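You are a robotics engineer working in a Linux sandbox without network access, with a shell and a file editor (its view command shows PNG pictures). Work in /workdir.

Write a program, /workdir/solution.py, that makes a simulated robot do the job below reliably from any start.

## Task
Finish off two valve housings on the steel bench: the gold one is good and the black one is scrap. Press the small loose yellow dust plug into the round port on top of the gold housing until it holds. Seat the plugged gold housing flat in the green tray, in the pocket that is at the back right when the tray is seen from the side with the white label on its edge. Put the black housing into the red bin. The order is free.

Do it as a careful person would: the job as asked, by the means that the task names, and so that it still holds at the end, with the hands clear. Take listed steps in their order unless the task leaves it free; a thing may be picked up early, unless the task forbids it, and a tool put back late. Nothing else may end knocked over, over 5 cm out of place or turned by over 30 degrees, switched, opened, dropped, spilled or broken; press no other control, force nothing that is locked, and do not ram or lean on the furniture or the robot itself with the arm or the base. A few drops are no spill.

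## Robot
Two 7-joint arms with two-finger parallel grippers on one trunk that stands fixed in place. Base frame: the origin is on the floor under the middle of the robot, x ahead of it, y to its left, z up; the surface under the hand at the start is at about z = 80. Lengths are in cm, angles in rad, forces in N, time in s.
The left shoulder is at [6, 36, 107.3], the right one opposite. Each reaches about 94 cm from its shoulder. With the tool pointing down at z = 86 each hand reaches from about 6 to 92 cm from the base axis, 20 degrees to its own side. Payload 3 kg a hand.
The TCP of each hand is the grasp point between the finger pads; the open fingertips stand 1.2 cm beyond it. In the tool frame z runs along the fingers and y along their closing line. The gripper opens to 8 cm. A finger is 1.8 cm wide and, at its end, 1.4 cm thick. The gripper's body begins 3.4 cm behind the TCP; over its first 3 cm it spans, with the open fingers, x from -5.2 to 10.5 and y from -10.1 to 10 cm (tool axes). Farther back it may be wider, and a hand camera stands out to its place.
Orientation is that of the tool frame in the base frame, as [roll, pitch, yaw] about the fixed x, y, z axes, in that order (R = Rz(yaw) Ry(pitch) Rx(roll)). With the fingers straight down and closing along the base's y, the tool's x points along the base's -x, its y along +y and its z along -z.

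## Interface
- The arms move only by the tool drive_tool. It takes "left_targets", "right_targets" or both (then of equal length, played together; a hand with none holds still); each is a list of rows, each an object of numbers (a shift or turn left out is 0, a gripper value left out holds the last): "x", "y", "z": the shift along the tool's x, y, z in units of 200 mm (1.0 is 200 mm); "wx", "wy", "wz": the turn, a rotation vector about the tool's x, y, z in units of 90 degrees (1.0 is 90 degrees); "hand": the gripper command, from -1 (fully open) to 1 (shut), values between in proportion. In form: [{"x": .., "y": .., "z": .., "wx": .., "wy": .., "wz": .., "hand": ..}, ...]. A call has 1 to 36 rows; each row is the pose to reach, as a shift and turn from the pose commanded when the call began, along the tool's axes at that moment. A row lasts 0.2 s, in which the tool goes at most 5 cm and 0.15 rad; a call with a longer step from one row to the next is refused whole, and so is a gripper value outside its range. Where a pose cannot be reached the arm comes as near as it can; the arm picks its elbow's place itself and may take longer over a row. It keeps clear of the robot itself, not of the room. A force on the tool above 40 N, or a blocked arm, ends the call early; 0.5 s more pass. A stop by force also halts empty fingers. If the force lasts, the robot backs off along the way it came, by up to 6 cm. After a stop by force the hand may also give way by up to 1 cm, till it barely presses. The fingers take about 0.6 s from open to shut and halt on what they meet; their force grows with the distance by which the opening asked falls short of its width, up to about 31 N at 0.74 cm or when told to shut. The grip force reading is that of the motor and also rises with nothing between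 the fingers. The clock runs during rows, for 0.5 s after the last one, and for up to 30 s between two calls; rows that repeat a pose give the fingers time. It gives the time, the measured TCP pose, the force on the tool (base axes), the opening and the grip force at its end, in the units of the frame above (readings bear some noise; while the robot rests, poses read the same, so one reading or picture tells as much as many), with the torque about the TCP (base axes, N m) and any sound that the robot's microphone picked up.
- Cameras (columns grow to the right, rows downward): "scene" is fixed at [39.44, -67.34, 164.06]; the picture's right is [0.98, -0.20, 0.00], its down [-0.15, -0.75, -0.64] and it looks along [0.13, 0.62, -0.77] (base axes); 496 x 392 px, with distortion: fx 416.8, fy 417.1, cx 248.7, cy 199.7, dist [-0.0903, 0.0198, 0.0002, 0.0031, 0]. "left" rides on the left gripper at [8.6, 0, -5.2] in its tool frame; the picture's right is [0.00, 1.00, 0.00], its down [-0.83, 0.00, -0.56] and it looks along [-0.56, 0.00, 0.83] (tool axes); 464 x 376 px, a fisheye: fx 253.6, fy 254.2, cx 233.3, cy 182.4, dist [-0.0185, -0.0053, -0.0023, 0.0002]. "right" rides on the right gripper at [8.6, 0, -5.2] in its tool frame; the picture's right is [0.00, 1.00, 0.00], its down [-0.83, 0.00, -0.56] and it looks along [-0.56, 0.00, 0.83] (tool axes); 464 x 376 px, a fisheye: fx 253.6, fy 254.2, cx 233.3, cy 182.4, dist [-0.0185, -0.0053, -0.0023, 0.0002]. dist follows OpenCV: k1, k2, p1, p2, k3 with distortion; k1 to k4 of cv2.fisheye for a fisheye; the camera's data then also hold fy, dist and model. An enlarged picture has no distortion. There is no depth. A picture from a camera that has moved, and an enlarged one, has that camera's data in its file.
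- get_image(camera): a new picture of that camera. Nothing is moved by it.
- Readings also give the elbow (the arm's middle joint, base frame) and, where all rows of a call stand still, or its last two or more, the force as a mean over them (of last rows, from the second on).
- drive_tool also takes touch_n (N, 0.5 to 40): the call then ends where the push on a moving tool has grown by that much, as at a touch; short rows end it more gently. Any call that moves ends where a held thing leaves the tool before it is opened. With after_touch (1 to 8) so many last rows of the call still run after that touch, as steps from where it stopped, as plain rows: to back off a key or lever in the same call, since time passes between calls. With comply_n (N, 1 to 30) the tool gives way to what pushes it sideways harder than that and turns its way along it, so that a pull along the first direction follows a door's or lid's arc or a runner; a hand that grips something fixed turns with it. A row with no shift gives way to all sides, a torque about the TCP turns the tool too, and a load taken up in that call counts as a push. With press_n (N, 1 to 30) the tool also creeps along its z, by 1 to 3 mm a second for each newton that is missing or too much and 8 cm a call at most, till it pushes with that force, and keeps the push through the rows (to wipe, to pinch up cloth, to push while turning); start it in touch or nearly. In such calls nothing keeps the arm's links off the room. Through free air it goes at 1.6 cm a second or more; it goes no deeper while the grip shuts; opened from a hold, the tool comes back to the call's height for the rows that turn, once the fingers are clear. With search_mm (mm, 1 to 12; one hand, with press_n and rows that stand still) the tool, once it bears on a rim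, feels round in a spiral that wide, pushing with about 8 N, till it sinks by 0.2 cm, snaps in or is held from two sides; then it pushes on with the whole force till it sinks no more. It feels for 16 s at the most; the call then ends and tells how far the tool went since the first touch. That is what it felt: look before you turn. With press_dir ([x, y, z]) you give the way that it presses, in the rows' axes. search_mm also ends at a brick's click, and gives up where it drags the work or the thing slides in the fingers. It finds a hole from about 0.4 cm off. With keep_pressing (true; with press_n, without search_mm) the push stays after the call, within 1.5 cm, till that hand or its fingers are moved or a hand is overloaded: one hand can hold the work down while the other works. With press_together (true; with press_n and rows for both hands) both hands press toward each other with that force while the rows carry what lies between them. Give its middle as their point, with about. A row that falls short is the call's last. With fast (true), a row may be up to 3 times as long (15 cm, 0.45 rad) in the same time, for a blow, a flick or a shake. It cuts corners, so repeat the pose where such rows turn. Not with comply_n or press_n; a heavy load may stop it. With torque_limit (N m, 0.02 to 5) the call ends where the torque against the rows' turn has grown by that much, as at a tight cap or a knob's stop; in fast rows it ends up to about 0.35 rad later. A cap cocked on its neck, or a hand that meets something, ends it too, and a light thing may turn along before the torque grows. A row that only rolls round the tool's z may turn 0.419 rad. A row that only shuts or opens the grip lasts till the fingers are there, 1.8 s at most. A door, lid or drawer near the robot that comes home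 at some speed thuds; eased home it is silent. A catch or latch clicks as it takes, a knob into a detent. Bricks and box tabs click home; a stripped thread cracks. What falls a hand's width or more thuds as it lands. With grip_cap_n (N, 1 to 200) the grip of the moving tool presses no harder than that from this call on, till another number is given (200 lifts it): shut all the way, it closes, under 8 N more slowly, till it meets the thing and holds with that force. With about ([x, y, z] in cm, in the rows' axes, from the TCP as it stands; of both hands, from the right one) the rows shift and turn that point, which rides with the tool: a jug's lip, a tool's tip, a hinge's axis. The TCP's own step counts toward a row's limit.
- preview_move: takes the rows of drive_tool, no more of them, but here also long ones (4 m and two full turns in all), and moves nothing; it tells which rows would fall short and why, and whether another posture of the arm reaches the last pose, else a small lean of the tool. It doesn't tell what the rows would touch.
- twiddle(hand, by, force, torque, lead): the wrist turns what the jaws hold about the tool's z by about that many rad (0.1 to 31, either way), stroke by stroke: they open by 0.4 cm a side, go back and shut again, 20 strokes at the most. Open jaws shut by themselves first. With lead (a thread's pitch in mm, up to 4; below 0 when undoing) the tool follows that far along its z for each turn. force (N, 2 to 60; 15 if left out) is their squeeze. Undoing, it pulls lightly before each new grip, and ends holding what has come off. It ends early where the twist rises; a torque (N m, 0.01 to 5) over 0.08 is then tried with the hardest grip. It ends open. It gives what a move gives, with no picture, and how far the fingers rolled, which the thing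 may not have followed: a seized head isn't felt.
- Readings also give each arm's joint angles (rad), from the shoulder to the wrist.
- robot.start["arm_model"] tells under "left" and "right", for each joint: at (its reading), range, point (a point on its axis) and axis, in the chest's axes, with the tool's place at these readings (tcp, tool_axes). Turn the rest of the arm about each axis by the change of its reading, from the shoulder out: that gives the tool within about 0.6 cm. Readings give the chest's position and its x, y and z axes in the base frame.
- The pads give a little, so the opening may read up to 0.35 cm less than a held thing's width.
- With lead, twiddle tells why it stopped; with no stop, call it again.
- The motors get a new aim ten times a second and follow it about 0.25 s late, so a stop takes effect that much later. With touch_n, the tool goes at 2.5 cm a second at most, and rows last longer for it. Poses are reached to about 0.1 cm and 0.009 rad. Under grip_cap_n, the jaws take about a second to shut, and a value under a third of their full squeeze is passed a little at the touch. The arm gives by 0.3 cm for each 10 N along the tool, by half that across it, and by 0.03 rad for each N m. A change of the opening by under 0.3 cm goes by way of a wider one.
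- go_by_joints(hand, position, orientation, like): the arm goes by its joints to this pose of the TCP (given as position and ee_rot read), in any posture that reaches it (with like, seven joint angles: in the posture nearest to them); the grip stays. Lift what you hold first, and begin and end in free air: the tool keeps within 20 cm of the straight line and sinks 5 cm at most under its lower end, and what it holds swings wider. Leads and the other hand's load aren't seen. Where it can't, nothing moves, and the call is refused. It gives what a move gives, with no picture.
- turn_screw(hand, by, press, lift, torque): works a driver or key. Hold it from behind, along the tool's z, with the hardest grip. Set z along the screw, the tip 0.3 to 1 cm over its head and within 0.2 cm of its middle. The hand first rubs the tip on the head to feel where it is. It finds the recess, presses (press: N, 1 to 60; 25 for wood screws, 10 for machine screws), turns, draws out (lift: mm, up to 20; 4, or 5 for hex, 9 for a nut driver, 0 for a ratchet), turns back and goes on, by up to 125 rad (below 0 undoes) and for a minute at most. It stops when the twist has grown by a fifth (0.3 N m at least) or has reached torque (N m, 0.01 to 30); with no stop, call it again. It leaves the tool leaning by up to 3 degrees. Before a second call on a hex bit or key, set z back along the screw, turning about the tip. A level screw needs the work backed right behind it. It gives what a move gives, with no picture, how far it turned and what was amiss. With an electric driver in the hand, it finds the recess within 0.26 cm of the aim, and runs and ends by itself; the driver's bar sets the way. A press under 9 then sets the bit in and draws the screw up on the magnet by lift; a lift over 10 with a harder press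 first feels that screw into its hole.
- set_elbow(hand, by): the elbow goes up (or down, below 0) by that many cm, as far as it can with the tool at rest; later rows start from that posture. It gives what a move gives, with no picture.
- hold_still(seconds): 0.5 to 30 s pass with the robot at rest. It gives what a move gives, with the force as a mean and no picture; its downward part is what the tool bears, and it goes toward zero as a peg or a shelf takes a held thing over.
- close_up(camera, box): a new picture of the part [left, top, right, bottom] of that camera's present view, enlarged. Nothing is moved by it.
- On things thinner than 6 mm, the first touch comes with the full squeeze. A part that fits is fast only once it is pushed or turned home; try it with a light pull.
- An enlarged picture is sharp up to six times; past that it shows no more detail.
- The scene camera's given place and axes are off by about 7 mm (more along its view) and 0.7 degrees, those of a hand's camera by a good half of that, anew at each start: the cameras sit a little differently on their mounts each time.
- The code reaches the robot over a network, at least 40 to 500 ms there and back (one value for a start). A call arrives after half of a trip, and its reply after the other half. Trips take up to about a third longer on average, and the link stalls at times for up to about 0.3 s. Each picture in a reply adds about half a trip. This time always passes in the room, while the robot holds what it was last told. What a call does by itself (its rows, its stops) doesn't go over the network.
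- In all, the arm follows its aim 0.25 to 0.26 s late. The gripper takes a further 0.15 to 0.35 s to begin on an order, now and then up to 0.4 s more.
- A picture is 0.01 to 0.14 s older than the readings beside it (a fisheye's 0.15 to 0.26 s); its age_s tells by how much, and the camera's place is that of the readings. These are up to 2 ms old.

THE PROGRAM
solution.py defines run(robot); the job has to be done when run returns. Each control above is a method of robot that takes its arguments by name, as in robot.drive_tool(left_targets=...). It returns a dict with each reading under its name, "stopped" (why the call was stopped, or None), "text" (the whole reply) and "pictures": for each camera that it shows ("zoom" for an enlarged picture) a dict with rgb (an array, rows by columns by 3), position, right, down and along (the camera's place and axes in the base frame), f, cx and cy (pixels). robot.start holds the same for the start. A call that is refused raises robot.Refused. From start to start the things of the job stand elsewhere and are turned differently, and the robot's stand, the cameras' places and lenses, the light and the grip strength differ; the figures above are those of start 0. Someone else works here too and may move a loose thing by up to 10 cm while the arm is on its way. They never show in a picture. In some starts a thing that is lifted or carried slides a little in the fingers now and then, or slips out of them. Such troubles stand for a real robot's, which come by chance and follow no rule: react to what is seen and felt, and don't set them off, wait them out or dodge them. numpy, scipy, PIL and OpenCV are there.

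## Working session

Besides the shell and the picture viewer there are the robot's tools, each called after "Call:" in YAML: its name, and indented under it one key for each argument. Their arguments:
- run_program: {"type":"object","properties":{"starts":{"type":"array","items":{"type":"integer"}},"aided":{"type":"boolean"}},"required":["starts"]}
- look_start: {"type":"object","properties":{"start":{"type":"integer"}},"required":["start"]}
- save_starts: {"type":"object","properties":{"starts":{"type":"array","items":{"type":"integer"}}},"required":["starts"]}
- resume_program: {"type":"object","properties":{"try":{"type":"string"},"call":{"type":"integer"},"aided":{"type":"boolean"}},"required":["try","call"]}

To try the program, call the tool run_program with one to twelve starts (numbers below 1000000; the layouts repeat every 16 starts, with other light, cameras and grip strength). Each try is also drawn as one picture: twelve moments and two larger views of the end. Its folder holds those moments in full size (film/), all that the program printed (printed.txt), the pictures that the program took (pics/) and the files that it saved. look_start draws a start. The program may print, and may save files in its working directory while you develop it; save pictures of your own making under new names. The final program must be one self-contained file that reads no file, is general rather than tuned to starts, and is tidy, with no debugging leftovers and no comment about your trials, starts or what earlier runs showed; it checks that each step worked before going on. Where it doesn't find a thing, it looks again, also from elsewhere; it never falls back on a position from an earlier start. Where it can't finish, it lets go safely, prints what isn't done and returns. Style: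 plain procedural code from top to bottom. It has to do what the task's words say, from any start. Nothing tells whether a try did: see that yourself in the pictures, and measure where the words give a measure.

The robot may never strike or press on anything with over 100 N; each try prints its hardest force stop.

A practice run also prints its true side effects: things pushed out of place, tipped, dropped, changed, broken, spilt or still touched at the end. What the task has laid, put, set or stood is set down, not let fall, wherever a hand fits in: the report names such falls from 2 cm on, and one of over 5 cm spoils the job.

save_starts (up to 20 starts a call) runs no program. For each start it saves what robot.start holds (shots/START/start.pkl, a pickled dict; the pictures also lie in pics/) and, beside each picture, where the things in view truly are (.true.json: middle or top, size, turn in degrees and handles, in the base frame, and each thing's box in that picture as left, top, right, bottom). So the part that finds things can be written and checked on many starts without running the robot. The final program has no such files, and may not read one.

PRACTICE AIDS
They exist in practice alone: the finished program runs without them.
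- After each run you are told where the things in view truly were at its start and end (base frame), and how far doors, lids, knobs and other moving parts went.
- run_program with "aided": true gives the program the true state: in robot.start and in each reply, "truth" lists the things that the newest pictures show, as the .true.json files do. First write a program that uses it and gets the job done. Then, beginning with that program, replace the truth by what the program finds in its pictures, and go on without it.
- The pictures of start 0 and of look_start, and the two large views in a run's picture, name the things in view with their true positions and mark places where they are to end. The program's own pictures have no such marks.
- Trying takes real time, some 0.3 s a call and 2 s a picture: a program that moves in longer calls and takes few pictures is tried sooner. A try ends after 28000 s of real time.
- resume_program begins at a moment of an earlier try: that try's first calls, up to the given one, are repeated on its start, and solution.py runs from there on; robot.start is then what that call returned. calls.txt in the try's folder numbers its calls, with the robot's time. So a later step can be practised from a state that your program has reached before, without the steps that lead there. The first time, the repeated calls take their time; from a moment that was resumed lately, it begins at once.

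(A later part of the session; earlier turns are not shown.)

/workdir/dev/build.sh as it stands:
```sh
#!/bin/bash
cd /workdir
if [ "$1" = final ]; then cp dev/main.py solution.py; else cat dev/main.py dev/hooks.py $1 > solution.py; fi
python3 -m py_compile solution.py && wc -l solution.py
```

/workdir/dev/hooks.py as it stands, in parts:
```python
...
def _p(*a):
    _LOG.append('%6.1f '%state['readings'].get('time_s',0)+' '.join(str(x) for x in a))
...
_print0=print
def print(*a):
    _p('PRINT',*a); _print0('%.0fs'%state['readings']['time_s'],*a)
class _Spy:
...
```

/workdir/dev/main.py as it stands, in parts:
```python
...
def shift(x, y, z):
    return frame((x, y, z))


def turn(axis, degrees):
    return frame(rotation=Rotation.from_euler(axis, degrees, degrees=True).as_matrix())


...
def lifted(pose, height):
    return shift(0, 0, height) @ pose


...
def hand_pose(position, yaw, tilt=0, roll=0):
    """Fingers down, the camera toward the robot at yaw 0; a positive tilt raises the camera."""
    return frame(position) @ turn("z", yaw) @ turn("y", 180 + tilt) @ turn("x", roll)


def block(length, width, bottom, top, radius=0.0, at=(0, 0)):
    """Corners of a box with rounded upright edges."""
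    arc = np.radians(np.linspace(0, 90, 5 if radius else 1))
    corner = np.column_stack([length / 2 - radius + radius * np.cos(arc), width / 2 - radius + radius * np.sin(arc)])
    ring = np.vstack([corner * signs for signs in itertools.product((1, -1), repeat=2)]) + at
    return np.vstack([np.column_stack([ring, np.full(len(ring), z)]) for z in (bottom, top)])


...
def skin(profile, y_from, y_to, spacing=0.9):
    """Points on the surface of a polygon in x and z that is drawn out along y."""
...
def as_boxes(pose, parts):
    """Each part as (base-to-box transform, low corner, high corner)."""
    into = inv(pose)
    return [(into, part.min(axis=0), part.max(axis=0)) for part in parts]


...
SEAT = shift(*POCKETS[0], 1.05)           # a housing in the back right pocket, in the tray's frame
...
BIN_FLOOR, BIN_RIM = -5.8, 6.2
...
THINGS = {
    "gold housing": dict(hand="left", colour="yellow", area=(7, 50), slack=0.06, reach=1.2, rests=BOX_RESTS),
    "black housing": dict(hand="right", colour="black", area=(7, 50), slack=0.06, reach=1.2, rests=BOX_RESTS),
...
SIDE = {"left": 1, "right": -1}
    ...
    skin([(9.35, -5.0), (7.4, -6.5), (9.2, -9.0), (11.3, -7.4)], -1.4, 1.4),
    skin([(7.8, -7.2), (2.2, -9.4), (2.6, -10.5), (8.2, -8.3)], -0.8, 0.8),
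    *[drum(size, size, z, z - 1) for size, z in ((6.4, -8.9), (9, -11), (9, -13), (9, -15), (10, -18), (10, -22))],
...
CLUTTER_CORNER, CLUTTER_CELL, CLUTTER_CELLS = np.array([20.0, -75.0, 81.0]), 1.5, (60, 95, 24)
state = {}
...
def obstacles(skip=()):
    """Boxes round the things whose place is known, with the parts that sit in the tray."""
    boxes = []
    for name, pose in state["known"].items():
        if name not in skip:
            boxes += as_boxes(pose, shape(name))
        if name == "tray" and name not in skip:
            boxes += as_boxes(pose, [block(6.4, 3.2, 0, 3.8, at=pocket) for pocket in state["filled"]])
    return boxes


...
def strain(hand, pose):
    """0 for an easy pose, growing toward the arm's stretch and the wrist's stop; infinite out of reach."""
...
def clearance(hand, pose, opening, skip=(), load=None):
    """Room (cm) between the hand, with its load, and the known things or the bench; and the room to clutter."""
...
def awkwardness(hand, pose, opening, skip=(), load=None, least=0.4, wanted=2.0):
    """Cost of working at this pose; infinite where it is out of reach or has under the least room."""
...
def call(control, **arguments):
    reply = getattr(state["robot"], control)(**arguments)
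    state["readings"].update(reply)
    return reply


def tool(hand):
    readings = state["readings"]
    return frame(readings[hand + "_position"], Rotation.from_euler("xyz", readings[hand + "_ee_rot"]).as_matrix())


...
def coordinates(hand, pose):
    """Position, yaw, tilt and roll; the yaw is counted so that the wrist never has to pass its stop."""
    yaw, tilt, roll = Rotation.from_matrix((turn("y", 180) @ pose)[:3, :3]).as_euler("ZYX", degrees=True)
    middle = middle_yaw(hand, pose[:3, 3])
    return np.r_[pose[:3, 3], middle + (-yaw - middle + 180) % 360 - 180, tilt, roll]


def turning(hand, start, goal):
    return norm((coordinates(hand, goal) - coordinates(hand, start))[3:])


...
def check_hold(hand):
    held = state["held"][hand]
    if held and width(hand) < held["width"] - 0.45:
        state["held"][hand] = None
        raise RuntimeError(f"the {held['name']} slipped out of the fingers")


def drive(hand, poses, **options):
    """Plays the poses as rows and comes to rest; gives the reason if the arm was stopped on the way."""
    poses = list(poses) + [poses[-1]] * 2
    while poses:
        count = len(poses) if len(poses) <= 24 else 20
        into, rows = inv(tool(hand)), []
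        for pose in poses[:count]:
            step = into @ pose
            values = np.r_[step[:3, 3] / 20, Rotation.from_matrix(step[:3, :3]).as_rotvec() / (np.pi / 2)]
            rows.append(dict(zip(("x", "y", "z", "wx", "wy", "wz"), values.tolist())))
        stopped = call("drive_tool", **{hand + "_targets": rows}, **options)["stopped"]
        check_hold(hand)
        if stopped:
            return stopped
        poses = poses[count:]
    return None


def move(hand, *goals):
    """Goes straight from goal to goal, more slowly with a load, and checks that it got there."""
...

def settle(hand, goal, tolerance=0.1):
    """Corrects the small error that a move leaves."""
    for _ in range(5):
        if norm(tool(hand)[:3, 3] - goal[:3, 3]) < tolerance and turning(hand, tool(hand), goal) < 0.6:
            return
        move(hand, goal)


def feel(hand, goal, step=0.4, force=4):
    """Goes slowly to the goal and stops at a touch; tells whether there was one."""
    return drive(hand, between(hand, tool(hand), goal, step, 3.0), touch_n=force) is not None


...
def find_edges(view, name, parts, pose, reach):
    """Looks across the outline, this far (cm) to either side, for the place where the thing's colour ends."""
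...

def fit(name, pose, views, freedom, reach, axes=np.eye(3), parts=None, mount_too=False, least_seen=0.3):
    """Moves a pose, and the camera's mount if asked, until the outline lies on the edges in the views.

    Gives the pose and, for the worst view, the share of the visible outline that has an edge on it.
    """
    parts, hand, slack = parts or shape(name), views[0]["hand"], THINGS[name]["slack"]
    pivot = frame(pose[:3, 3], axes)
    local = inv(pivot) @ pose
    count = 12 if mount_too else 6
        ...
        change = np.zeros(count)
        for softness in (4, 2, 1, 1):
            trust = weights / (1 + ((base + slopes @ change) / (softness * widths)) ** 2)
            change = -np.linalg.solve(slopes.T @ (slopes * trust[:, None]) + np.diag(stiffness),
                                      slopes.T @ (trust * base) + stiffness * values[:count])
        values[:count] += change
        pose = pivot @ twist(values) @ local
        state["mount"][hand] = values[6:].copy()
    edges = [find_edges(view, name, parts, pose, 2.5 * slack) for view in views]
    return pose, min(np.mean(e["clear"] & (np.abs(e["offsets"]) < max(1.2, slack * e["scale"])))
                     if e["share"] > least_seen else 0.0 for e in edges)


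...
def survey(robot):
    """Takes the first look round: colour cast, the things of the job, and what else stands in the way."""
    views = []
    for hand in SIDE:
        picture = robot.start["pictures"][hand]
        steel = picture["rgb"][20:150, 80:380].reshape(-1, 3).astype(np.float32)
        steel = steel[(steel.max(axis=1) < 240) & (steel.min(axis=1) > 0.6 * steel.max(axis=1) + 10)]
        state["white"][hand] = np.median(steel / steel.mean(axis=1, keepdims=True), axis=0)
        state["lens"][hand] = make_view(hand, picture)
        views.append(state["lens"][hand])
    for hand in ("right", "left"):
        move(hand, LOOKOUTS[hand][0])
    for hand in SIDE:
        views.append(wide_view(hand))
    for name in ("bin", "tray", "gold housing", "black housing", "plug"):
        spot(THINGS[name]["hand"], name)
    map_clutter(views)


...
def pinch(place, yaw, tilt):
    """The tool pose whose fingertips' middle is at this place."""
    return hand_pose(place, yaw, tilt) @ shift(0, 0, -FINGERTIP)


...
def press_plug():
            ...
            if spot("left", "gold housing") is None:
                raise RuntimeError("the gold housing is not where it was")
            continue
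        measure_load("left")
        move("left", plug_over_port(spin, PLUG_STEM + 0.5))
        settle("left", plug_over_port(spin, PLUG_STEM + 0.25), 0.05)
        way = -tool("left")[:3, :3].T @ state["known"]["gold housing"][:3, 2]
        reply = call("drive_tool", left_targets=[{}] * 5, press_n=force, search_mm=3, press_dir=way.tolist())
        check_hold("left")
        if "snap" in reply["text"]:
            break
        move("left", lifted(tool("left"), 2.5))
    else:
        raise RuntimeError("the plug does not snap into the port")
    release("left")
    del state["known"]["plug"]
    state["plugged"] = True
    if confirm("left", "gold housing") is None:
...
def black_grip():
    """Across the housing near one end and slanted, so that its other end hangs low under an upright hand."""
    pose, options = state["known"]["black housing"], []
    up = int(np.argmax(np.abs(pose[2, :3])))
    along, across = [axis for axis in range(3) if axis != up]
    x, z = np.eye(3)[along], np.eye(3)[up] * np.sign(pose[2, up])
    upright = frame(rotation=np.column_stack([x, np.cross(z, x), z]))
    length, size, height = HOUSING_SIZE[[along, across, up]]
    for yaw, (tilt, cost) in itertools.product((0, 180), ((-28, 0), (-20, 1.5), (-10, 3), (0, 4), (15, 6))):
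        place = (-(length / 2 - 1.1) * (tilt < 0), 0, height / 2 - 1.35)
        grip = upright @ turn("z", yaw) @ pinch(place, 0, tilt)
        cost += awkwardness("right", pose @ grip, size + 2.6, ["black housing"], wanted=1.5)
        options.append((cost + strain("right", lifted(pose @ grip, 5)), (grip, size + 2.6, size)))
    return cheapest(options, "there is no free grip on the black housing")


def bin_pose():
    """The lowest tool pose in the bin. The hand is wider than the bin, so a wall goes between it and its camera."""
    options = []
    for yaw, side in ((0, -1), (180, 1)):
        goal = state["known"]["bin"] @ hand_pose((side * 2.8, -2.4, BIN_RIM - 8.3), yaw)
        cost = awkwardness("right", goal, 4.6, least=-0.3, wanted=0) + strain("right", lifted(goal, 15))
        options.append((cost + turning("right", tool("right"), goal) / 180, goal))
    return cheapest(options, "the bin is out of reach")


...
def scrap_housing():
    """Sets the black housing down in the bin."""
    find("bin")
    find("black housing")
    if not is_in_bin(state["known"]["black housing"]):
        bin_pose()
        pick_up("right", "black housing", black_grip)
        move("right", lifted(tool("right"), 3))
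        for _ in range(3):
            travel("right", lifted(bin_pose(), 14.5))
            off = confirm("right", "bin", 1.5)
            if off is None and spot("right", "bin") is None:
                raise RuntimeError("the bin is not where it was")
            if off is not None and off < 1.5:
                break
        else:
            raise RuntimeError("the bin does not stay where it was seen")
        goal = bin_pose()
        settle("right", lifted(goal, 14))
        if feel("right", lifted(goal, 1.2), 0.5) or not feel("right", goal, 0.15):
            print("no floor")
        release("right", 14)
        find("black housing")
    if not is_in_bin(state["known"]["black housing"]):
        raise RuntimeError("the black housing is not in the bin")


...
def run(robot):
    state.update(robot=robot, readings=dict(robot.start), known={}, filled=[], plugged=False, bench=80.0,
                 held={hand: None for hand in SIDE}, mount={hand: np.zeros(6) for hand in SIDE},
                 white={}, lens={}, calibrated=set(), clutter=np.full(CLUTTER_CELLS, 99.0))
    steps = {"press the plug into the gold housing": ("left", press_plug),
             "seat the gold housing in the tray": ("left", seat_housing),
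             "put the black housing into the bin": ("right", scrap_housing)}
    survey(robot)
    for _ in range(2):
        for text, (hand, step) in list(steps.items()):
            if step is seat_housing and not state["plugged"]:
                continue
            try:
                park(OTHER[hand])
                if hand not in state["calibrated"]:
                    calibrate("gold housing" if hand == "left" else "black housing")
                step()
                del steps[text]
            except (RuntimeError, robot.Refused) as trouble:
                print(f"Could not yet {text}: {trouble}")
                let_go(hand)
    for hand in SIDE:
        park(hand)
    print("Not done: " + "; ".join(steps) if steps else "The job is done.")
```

Call:
run_program:
  starts: [0]
  aided: true

```text
start 0: the program ran to its end; ended at 41 s after 53 calls; force stops 0; side effects: none; picture: runs/010_start0/film.png
truly, at the start (base frame, cm): valve housing middle [64.8, 8.2, 81.1], turned -96.0 degrees; green tray fourth pocket top [79.6, 5.2, 80.8], turned -92.0 degrees; valve housing middle [62.6, -5.6, 81.1], turned 95.0 degrees; reject bin top [56.1, -29.0, 80.4], turned -45.0 degrees; code reader middle [77.4, -19.9, 88.3], turned -160.0 degrees; dust plug middle [54.0, 18.0, 81.0], turned -90.0 degrees; reject bin middle [56.1, -29.0, 86.2], turned -45.0 degrees; valve housing middle [72.5, 27.2, 81.9], turned -89.0 degrees; dust plug middle [79.8, 15.9, 83.5], turned -92.0 degrees; valve housing middle [72.3, 36.6, 81.9], turned -89.0 degrees; valve housing middle [80.0, 14.6, 81.9], turned -92.0 degrees; valve housing middle [79.7, 27.4, 81.9], turned -89.0 degrees; part tray middle [76.2, 10.0, 80.8], turned -92.0 degrees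; part tray middle [76.0, 32.0, 80.8], turned -89.0 degrees; sponge middle [76.0, -9.0, 81.6]; cell lamp switch middle [74.5, 48.2, 86.7], turned to 90.0 degrees (shut 0.0, open 90.0)
truly, at the end (base frame, cm): valve housing middle [64.8, 8.2, 81.1], turned -96.0 degrees; green tray fourth pocket top [79.6, 5.2, 80.8], turned -92.0 degrees; valve housing middle [62.6, -5.6, 81.1], turned 95.0 degrees; reject bin top [56.1, -29.0, 80.4], turned -45.0 degrees; code reader middle [77.4, -19.9, 88.3], turned -160.0 degrees; sponge middle [76.0, -9.0, 81.6]; reject bin middle [56.1, -29.0, 86.2], turned -45.0 degrees; part tray middle [76.2, 10.0, 80.8], turned -92.0 degrees; route card middle [74.0, -37.0, 80.1], turned -87.0 degrees; rubber stamp middle [85.0, -34.0, 83.9], turned -86.0 degrees; valve housing middle [80.0, 14.6, 81.9], turned -92.0 degrees; dust plug middle [79.8, 15.9, 83.5], turned -92.0 degrees; dust plug middle [54.0, 18.0, 81.0], turned -90.0 degrees; gauge plunger middle [101.5, -10.0, 98.0], slid to -0.0 (shut 0.0, open 2.9); valve housing middle [72.5, 27.2, 81.9], turned -89.0 degrees; valve housing middle [72.3, 36.6, 81.9], turned -89.0 degrees
truly, parts that move: cell lamp switch turns from 0 (shut) to 90 (open) degrees: 90 at the start, 90 to 90 on the way, 90 at the end; gauge plunger slides from 0 (shut) to 29 (open) mm: -0 at the start, -0 to -0 on the way, -0 at the end
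.895, -0.08, 0.979, -1.211] 12.3
d [0. 0. 0.] {} pad 2 err [ 0.01 -0.05 -0.02] [ 0.09  0.22 -0.18] [0.171, 0.281, 0.251, 1.895, -0.08, 0.979, -1.211] 13.7
d [0. 0. 0.] {} pad 2 err [ 0.02 -0.05 -0.02] [0.09 0.22 0.18] [0.169, 0.281, 0.253, 1.895, -0.08, 0.979, -1.22] 15.2
d [0. 0. 0.] {} pad 2 err [ 0.02 -0.05 -0.02] [0.09 0.22 0.03] [0.169, 0.281, 0.253, 1.895, -0.08, 0.979, -1.22] 16.6
d [0. 0. 0.] {} pad 2 err [-0.09 -0.04  0.  ] [0.24 0.23 0.03] [0.169, 0.279, 0.253, 1.899, -0.08, 0.977, -1.22] 18.0
d [0. 0. 0.] {} pad 2 err [-0.09 -0.04 -0.01] [0.39 0.25 0.03] [0.169, 0.279, 0.253, 1.899, -0.08, 0.977, -1.22] 19.5
d [0. 0. 0.] {} pad 2 err [ 0.   -0.05 -0.04] [-0.06 -0.1  -0.02] [0.175, 0.279, 0.25, 1.897, -0.094, 0.976, -1.21] 20.9
d [0. 0. 0.] {} pad 2 err [ 0.   -0.05 -0.04] [ 0.09 -0.08 -0.02] [0.175, 0.279, 0.251, 1.897, -0.094, 0.976, -1.21] 22.4
d [0. 0. 0.] {} pad 2 err [0.02 0.04 0.1 ] [ 0.24 -0.07 -0.02] [0.176, 0.281, 0.251, 1.894, -0.094, 0.979, -1.208] 23.8
d [0. 0. 0.] {} pad 2 err [ 0.   -0.04 -0.02] [-0.08  0.08 -0.03] [0.178, 0.283, 0.25, 1.892, -0.103, 0.984, -1.203] 25.2
d [0. 0. 0.] {} pad 2 err [ 0.01 -0.02  0.09] [ 0.07  0.04 -0.02] [0.178, 0.281, 0.25, 1.89, -0.103, 0.986, -1.204] 26.7
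d [0. 0. 0.] {} pad 2 err [ 0.01 -0.04 -0.02] [ 0.21  0.12 -0.03] [0.178, 0.283, 0.25, 1.892, -0.103, 0.984, -1.203] 28.1
d [0.04 0.   0.  ] {} pad 2 err [-0.03  0.07  0.06] [ 0.21  0.12 -0.03] [0.18, 0.283, 0.25, 1.888, -0.103, 0.988, -1.203] 29.6
d [0.04 0.   0.  ] {} pad 2 err [-0.07  0.07  0.07] [ 0.22  0.06 -0.02] [0.18, 0.283, 0.25, 1.888, -0.103, 0.988, -1.203] 31.0
d [0.04 0.   0.  ] {} pad 2 err [-0.02 -0.06  0.06] [ 0.21  0.12 -0.03] [0.178, 0.284, 0.25, 1.887, -0.103, 0.988, -1.204] 32.5
d [0.04 0.   0.  ] {} pad 2 err [-0.06  0.04 -0.04] [ 0.22  0.06 -0.02] [0.178, 0.286, 0.25, 1.887, -0.105, 0.986, -1.203] 33.9
d [0.04 0.   0.  ] {} pad 2 err [-0.1   0.04 -0.03] [ 0.21  0.12 -0.03] [0.178, 0.286, 0.25, 1.887, -0.105, 0.986, -1.203] 35.3
d [0.04 0.   0.  ] {} pad 2 err [-0.02  0.03 -0.04] [ 0.21  0.12 -0.03] [0.178, 0.29, 0.248, 1.883, -0.105, 0.986, -1.203] 36.8
d [0.04 0.   0.  ] {} pad 2 err [0.02 0.08 0.01] [ 0.21  0.12 -0.03] [0.178, 0.291, 0.248, 1.88, -0.105, 0.988, -1.203] 38.2
d [0.04 0.   0.  ] {} pad 2 err [ 0.07  0.06 -0.01] [ 0.21  0.12 -0.03] [0.178, 0.293, 0.248, 1.876, -0.105, 0.99, -1.203] 39.6
d [0.04 0.   0.  ] {} pad 2 err [0.14 0.02 0.01] [ 0.21  0.12 -0.03] [0.178, 0.297, 0.248, 1.873, -0.106, 0.991, -1.204] 41.1
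```

```bash
cd /workdir
python3 - <<'EOF'
s=open('dev/hooks.py').read()
s=s.replace("""def print(*a):
    _p('PRINT',*a);""","""def _dump():
    _N[0]+=1
    _pickle.dump({k:v for k,v in state.items() if k!='robot'},open('state%d.pkl'%_N[0],'wb'))
def print(*a):
    _dump(); _p('PRINT',*a);""")
open('dev/hooks.py','w').write(s)
EOF
cat > dev/off.py <<'EOF'
import sys,pickle,numpy as np
sys.path.insert(0,'/workdir/dev')
import main as M
from main import *
np.set_printoptions(precision=2,suppress=True,linewidth=160)
def load(p):
    state.update(pickle.load(open(p,'rb')))
def fake(start):
    import json
    s=pickle.load(open('/workdir/shots/%d/start.pkl'%start,'rb'))
    state.update(readings=dict(s),known={},filled=[(-4.7,3.6)],plugged=False,bench=80.0,held={'left':None,'right':None},clutter=np.full(CLUTTER_CELLS,99.0))
    import glob
    T=[]
    for f in glob.glob('/workdir/shots/%d/pics/*.true.json'%start):
        j=json.load(open(f)); T+= j if isinstance(j,list) else j.get('things',[])
    return T
EOF
python3 - <<'EOF'
import sys; sys.path.insert(0,'dev')
from off import *
T=fake(0)
print(T[:3])
state['known']['tray']=shift(76.33,10.04,80.74)@turn('z',-91.9)
state['known']['gold housing']=shift(64.97,8.24,80.95)@turn('z',-96.1)
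state['plugged']=True
state['bench']=79.96
pose=state['known']['gold housing']
for yaw in (90,-90):
  for tilt in (0,15,28):
    grip = pinch((0, 0, 0.9 * abs(np.sin(np.radians(tilt))) - 0.03), yaw, tilt)
    for y2 in (0,180):
        goal = state["known"]["tray"] @ SEAT @ turn("z", y2) @ grip
        print(yaw,tilt,y2,coordinates('left',goal),strain('left',goal),clearance('left',goal,7.6,['gold housing']),'|',strain('left',pose@grip),clearance('left',pose@grip,8,['gold housing']))
EOF
```

```text
[{'name': 'valve housing', 'centre': [64.8, 8.2, 81.1], 'size': [6.0, 2.8, 2.2], 'yaw': -96.0, 'tilt': 0, 'foot_top_z': [80.0, 82.2], 'box': [282, 158, 295, 180]}, {'name': 'green tray fourth pocket', 'top': [79.6, 5.2, 80.8], 'size': [6.6, 3.4], 'yaw': -92.0}, {'name': 'valve housing', 'centre': [62.6, -5.6, 81.1], 'size': [6.0, 2.8, 2.1], 'yaw': 95.0, 'tilt': 0, 'foot_top_z': [80.0, 82.1], 'box': [284, 196, 302, 218]}]
90 0 0 [79.77  5.22 82.96 -1.9  -0.   -0.  ] inf (np.float64(-0.29999999999999893), np.float64(98.99999999999997)) | 0.0 (np.float64(2.7936820182950184), np.float64(98.99999999999997))
90 0 180 [  79.77    5.22   82.96 -181.9     0.      0.  ] inf (np.float64(-0.29999999999999893), np.float64(98.99999999999997)) | 0.0 (np.float64(2.7936820182950184), np.float64(98.99999999999997))
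90 15 0 [80.08  5.21 83.15 -1.9  15.    0.  ] inf (np.float64(-0.29999999999999893), np.float64(98.99999999999997)) | 0.0 (np.float64(2.4992782912985354), np.float64(98.99999999999997))
90 15 180 [  79.46    5.23   83.15 -181.9    15.      0.  ] 0.0 (np.float64(-0.29999999999999893), np.float64(98.99999999999997)) | 0.0 (np.float64(2.4992782912985354), np.float64(98.99999999999997))
90 28 0 [80.34  5.2  83.24 -1.9  28.   -0.  ] inf (np.float64(-0.258130904370387), np.float64(98.99999999999996)) | 0.14931264287614 (np.float64(2.070243863042539), np.float64(98.99999999999997))
90 28 180 [  79.21    5.24   83.24 -181.9    28.      0.  ] 0.0 (np.float64(-0.2581309043704465), np.float64(98.99999999999997)) | 0.14931264287614 (np.float64(2.070243863042539), np.float64(98.99999999999997))
-90 0 0 [  79.77    5.22   82.96 -181.9     0.      0.  ] inf (np.float64(-0.29999999999999893), np.float64(98.99999999999997)) | 0.0 (np.float64(2.7936820182950184), np.float64(98.99999999999997))
-90 0 180 [79.77  5.22 82.96 -1.9  -0.   -0.  ] inf (np.float64(-0.29999999999999893), np.float64(98.99999999999997)) | 0.0 (np.float64(2.7936820182950184), np.float64(98.99999999999997))
-90 15 0 [  79.46    5.23   83.15 -181.9    15.      0.  ] 0.0 (np.float64(-0.29999999999999893), np.float64(98.99999999999997)) | 0.0 (np.float64(2.8242664183622592), np.float64(98.99999999999997))
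-90 15 180 [80.08  5.21 83.15 -1.9  15.   -0.  ] inf (np.float64(-0.29999999999999893), np.float64(98.99999999999997)) | 0.0 (np.float64(2.8242664183622592), np.float64(98.99999999999997))
-90 28 0 [  79.21    5.24   83.24 -181.9    28.      0.  ] 0.0 (np.float64(-0.2581309043704465), np.float64(98.99999999999997)) | 0.0 (np.float64(2.907469160733037), np.float64(98.99999999999996))
-90 28 180 [80.34  5.2  83.24 -1.9  28.   -0.  ] inf (np.float64(-0.2581309043704012), np.float64(98.99999999999997)) | 0.0 (np.float64(2.907469160733037), np.float64(98.99999999999996))
```

```bash
cd /workdir && python3 - <<'EOF'
s=open('dev/main.py').read()
def rep(a,b,n=1):
    global s
    assert s.count(a)==n,(s.count(a),a)
    s=s.replace(a,b)
rep('''        into, rows = inv(tool(hand)), []
        for pose in poses[:count]:
            step = into @ pose
''','''        rows = []
        for pose in poses[:count]:
            step = inv(state["aim"][hand]) @ pose
''')
rep('''        stopped = call("drive_tool", **{hand + "_targets": rows}, **options)["stopped"]
        check_hold(hand)
''','''        stopped = call("drive_tool", **{hand + "_targets": rows}, **options)["stopped"]
        aim = poses[count - 1]
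        miss = tool(hand)[:3, 3] - aim[:3, 3]
        if stopped or norm(miss) > 0.5 or turning(hand, tool(hand), aim) > 1.5:
            state["aim"][hand] = tool(hand)
        else:
            state["aim"][hand] = shift(*(0.2 * miss)) @ aim
        check_hold(hand)
''')
rep('''    """Plays the poses as rows and comes to rest; gives the reason if the arm was stopped on the way."""
''','''    """Plays the poses as rows and comes to rest; gives the reason if the arm was stopped on the way.

    Rows count from the commanded pose, which is kept as the aim and corrected by the readings.
    """
''')
rep('''def settle(hand, goal, tolerance=0.1):
    """Corrects the small error that a move leaves."""
    for _ in range(5):
        if norm(tool(hand)[:3, 3] - goal[:3, 3]) < tolerance and turning(hand, tool(hand), goal) < 0.6:
            return
        move(hand, goal)
''','''def settle(hand, goal, tolerance=0.12):
    """Goes to the goal and corrects the small error that a move leaves."""
    move(hand, goal)
    for _ in range(5):
        miss = tool(hand)[:3, 3] - goal[:3, 3]
        if norm(miss * (1, 1, 0.6)) < tolerance:
            return
        state["aim"][hand] = shift(*(0.5 * miss)) @ state["aim"][hand]
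        move(hand, goal)
''')
rep('''        check_hold("left")
        if "snap"''','''        state["aim"]["left"] = tool("left")
        check_hold("left")
        if "snap"''')
rep('''    for hand in SIDE:
        picture = robot.start["pictures"][hand]
''','''    for hand in SIDE:
        state["aim"][hand] = tool(hand)
        picture = robot.start["pictures"][hand]
''')
rep("white={}, lens={},","aim={}, white={}, lens={},")
rep('''            boxes += as_boxes(pose, [block(6.4, 3.2, 0, 3.8, at=pocket) for pocket in state["filled"]])
''','''            boxes += as_boxes(pose, [block(*size, at=pocket) for pocket in state["filled"]
                                     for size in ((6.4, 3.2, 0, 2.2), (4.4, 2.2, 2.2, 3.8))])
''')
rep('''def fit(name, pose, views, freedom, reach, axes=np.eye(3), parts=None, mount_too=False, least_seen=0.3):''','''def fit(name, pose, views, freedom, reach, axes=np.eye(3), parts=None, mount_too=False, least_seen=0.3):''')
rep('''    edges = [find_edges(view, name, parts, pose, 2.5 * slack) for view in views]
''','''    slack *= 2 if mount_too else 1
    edges = [find_edges(view, name, parts, pose, 2.5 * slack) for view in views]
''')
rep('''area=(7, 50), slack=0.06''','''area=(7, 50), slack=0.08''',2)
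rep("skin([(7.8, -7.2), (2.2, -9.4), (2.6, -10.5), (8.2, -8.3)], -0.8, 0.8)","skin([(7.8, -6.8), (2.2, -9.0), (2.6, -10.5), (8.2, -8.3)], -0.8, 0.8)")
rep('''((-28, 0), (-20, 1.5), (-10, 3), (0, 4), (15, 6))):
        place = (-(length / 2 - 1.1) * (tilt < 0), 0, height / 2 - 1.35)
''','''((-14, 0), (-8, 0.5), (0, 2), (12, 5))):
        place = (1.1 - length / 2, 0, height / 2 - 1.2)
''')
rep('''hand_pose((side * 2.8, -2.4, BIN_RIM - 8.3), yaw)
        cost = awkwardness("right", goal, 4.6, least=-0.3, wanted=0)''','''hand_pose((side * 3.3, -2.4, BIN_RIM - 8.4), yaw, 12)
        cost = awkwardness("right", goal, 4.6, least=0, wanted=0)''')
rep('''        if feel("right", lifted(goal, 1.2), 0.5) or not feel("right", goal, 0.15):
            print("no floor")
''','''        if not feel("right", lifted(goal, 2.0), 0.5):
            feel("right", goal, 0.15)
''')
open('dev/main.py','w').write(s)
EOF
dev/build.sh
```

```text
1132 solution.py
```

Call:
run_program:
  starts: [0]
  aided: true

```text
start 0: the program ran to its end; ended at 323 s after 197 calls; force stops 0; side effects: none; picture: runs/011_start0/film.png
truly, at the start (base frame, cm): valve housing middle [64.8, 8.2, 81.1], turned -96.0 degrees; green tray fourth pocket top [79.6, 5.2, 80.8], turned -92.0 degrees; valve housing middle [62.6, -5.6, 81.1], turned 95.0 degrees; reject bin top [56.1, -29.0, 80.4], turned -45.0 degrees; code reader middle [77.4, -19.9, 88.3], turned -160.0 degrees; dust plug middle [54.0, 18.0, 81.0], turned -90.0 degrees; reject bin middle [56.1, -29.0, 86.2], turned -45.0 degrees; valve housing middle [72.5, 27.2, 81.9], turned -89.0 degrees; dust plug middle [79.8, 15.9, 83.5], turned -92.0 degrees; valve housing middle [72.3, 36.6, 81.9], turned -89.0 degrees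; valve housing middle [80.0, 14.6, 81.9], turned -92.0 degrees; valve housing middle [79.7, 27.4, 81.9], turned -89.0 degrees; part tray middle [76.2, 10.0, 80.8], turned -92.0 degrees; part tray middle [76.0, 32.0, 80.8], turned -89.0 degrees; sponge middle [76.0, -9.0, 81.6]; cell lamp switch middle [74.5, 48.2, 86.7], turned to 90.0 degrees (shut 0.0, open 90.0)
truly, at the end (base frame, cm): valve housing middle [74.7, 6.1, 82.7], turned -97.0 degrees; green tray fourth pocket top [79.6, 5.2, 80.8], turned -92.0 degrees; valve housing middle [65.9, -6.7, 81.4], turned -174.0 degrees; reject bin top [56.1, -29.0, 80.4], turned -45.0 degrees; reject bin middle [56.1, -29.0, 86.2], turned -45.0 degrees; cell lamp switch middle [74.5, 48.2, 86.7], turned to 90.0 degrees (shut 0.0, open 90.0); valve housing middle [72.3, 36.6, 81.9], turned -89.0 degrees; start button middle [74.5, 53.2, 86.2], slid to -0.0 (shut 0.0, open 0.4); reset button middle [74.5, 57.8, 86.2], slid to -0.0 (shut 0.0, open 0.4); valve housing middle [72.5, 27.2, 81.9], turned -89.0 degrees
truly, parts that move: cell lamp switch turns from 0 (shut) to 90 (open) degrees: 90 at the start, 90 to 90 on the way, 90 at the end; test button slides from 0 (shut) to 4 (open) mm: -0 at the start, -0 to -0 on the way, -0 at the end; parts scale tare button slides from 0 (shut) to 2 (open) mm: -0 at the start, -0 to -0 on the way, -0 at the end; start button slides from 0 (shut) to 4 (open) mm: -0 at the start, -0 to -0 on the way, -0 at the end; gauge plunger slides from 0 (shut) to 29 (open) mm: -0 at the start, -0 to -0 on the way, -0 at the end; reset button slides from 0 (shut) to 4 (open) mm: -0 at the start, -0 to -0 on the way, -0 at the end; tools drawer slides from 0 (shut) to 400 (open) mm: 0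 at the start, 0 to 0 on the way, 0 at the end; tester clamp turns from 0 (shut) to 100 (open) degrees: 100 at the start, 100 to 100 on the way, 100 at the end
96s Could not yet seat the gold housing in the tray: the pocket is out of reach with this grip
169s Could not yet put the black housing into the bin: the black housing slipped out of the fingers
205s Could not yet seat the gold housing in the tray: the gold housing slipped out of the fingers
319s Could not yet put the black housing into the bin: the black housing does not stay where it was seen
323s Not done: seat the gold housing in the tray; put the black housing into the bin
```

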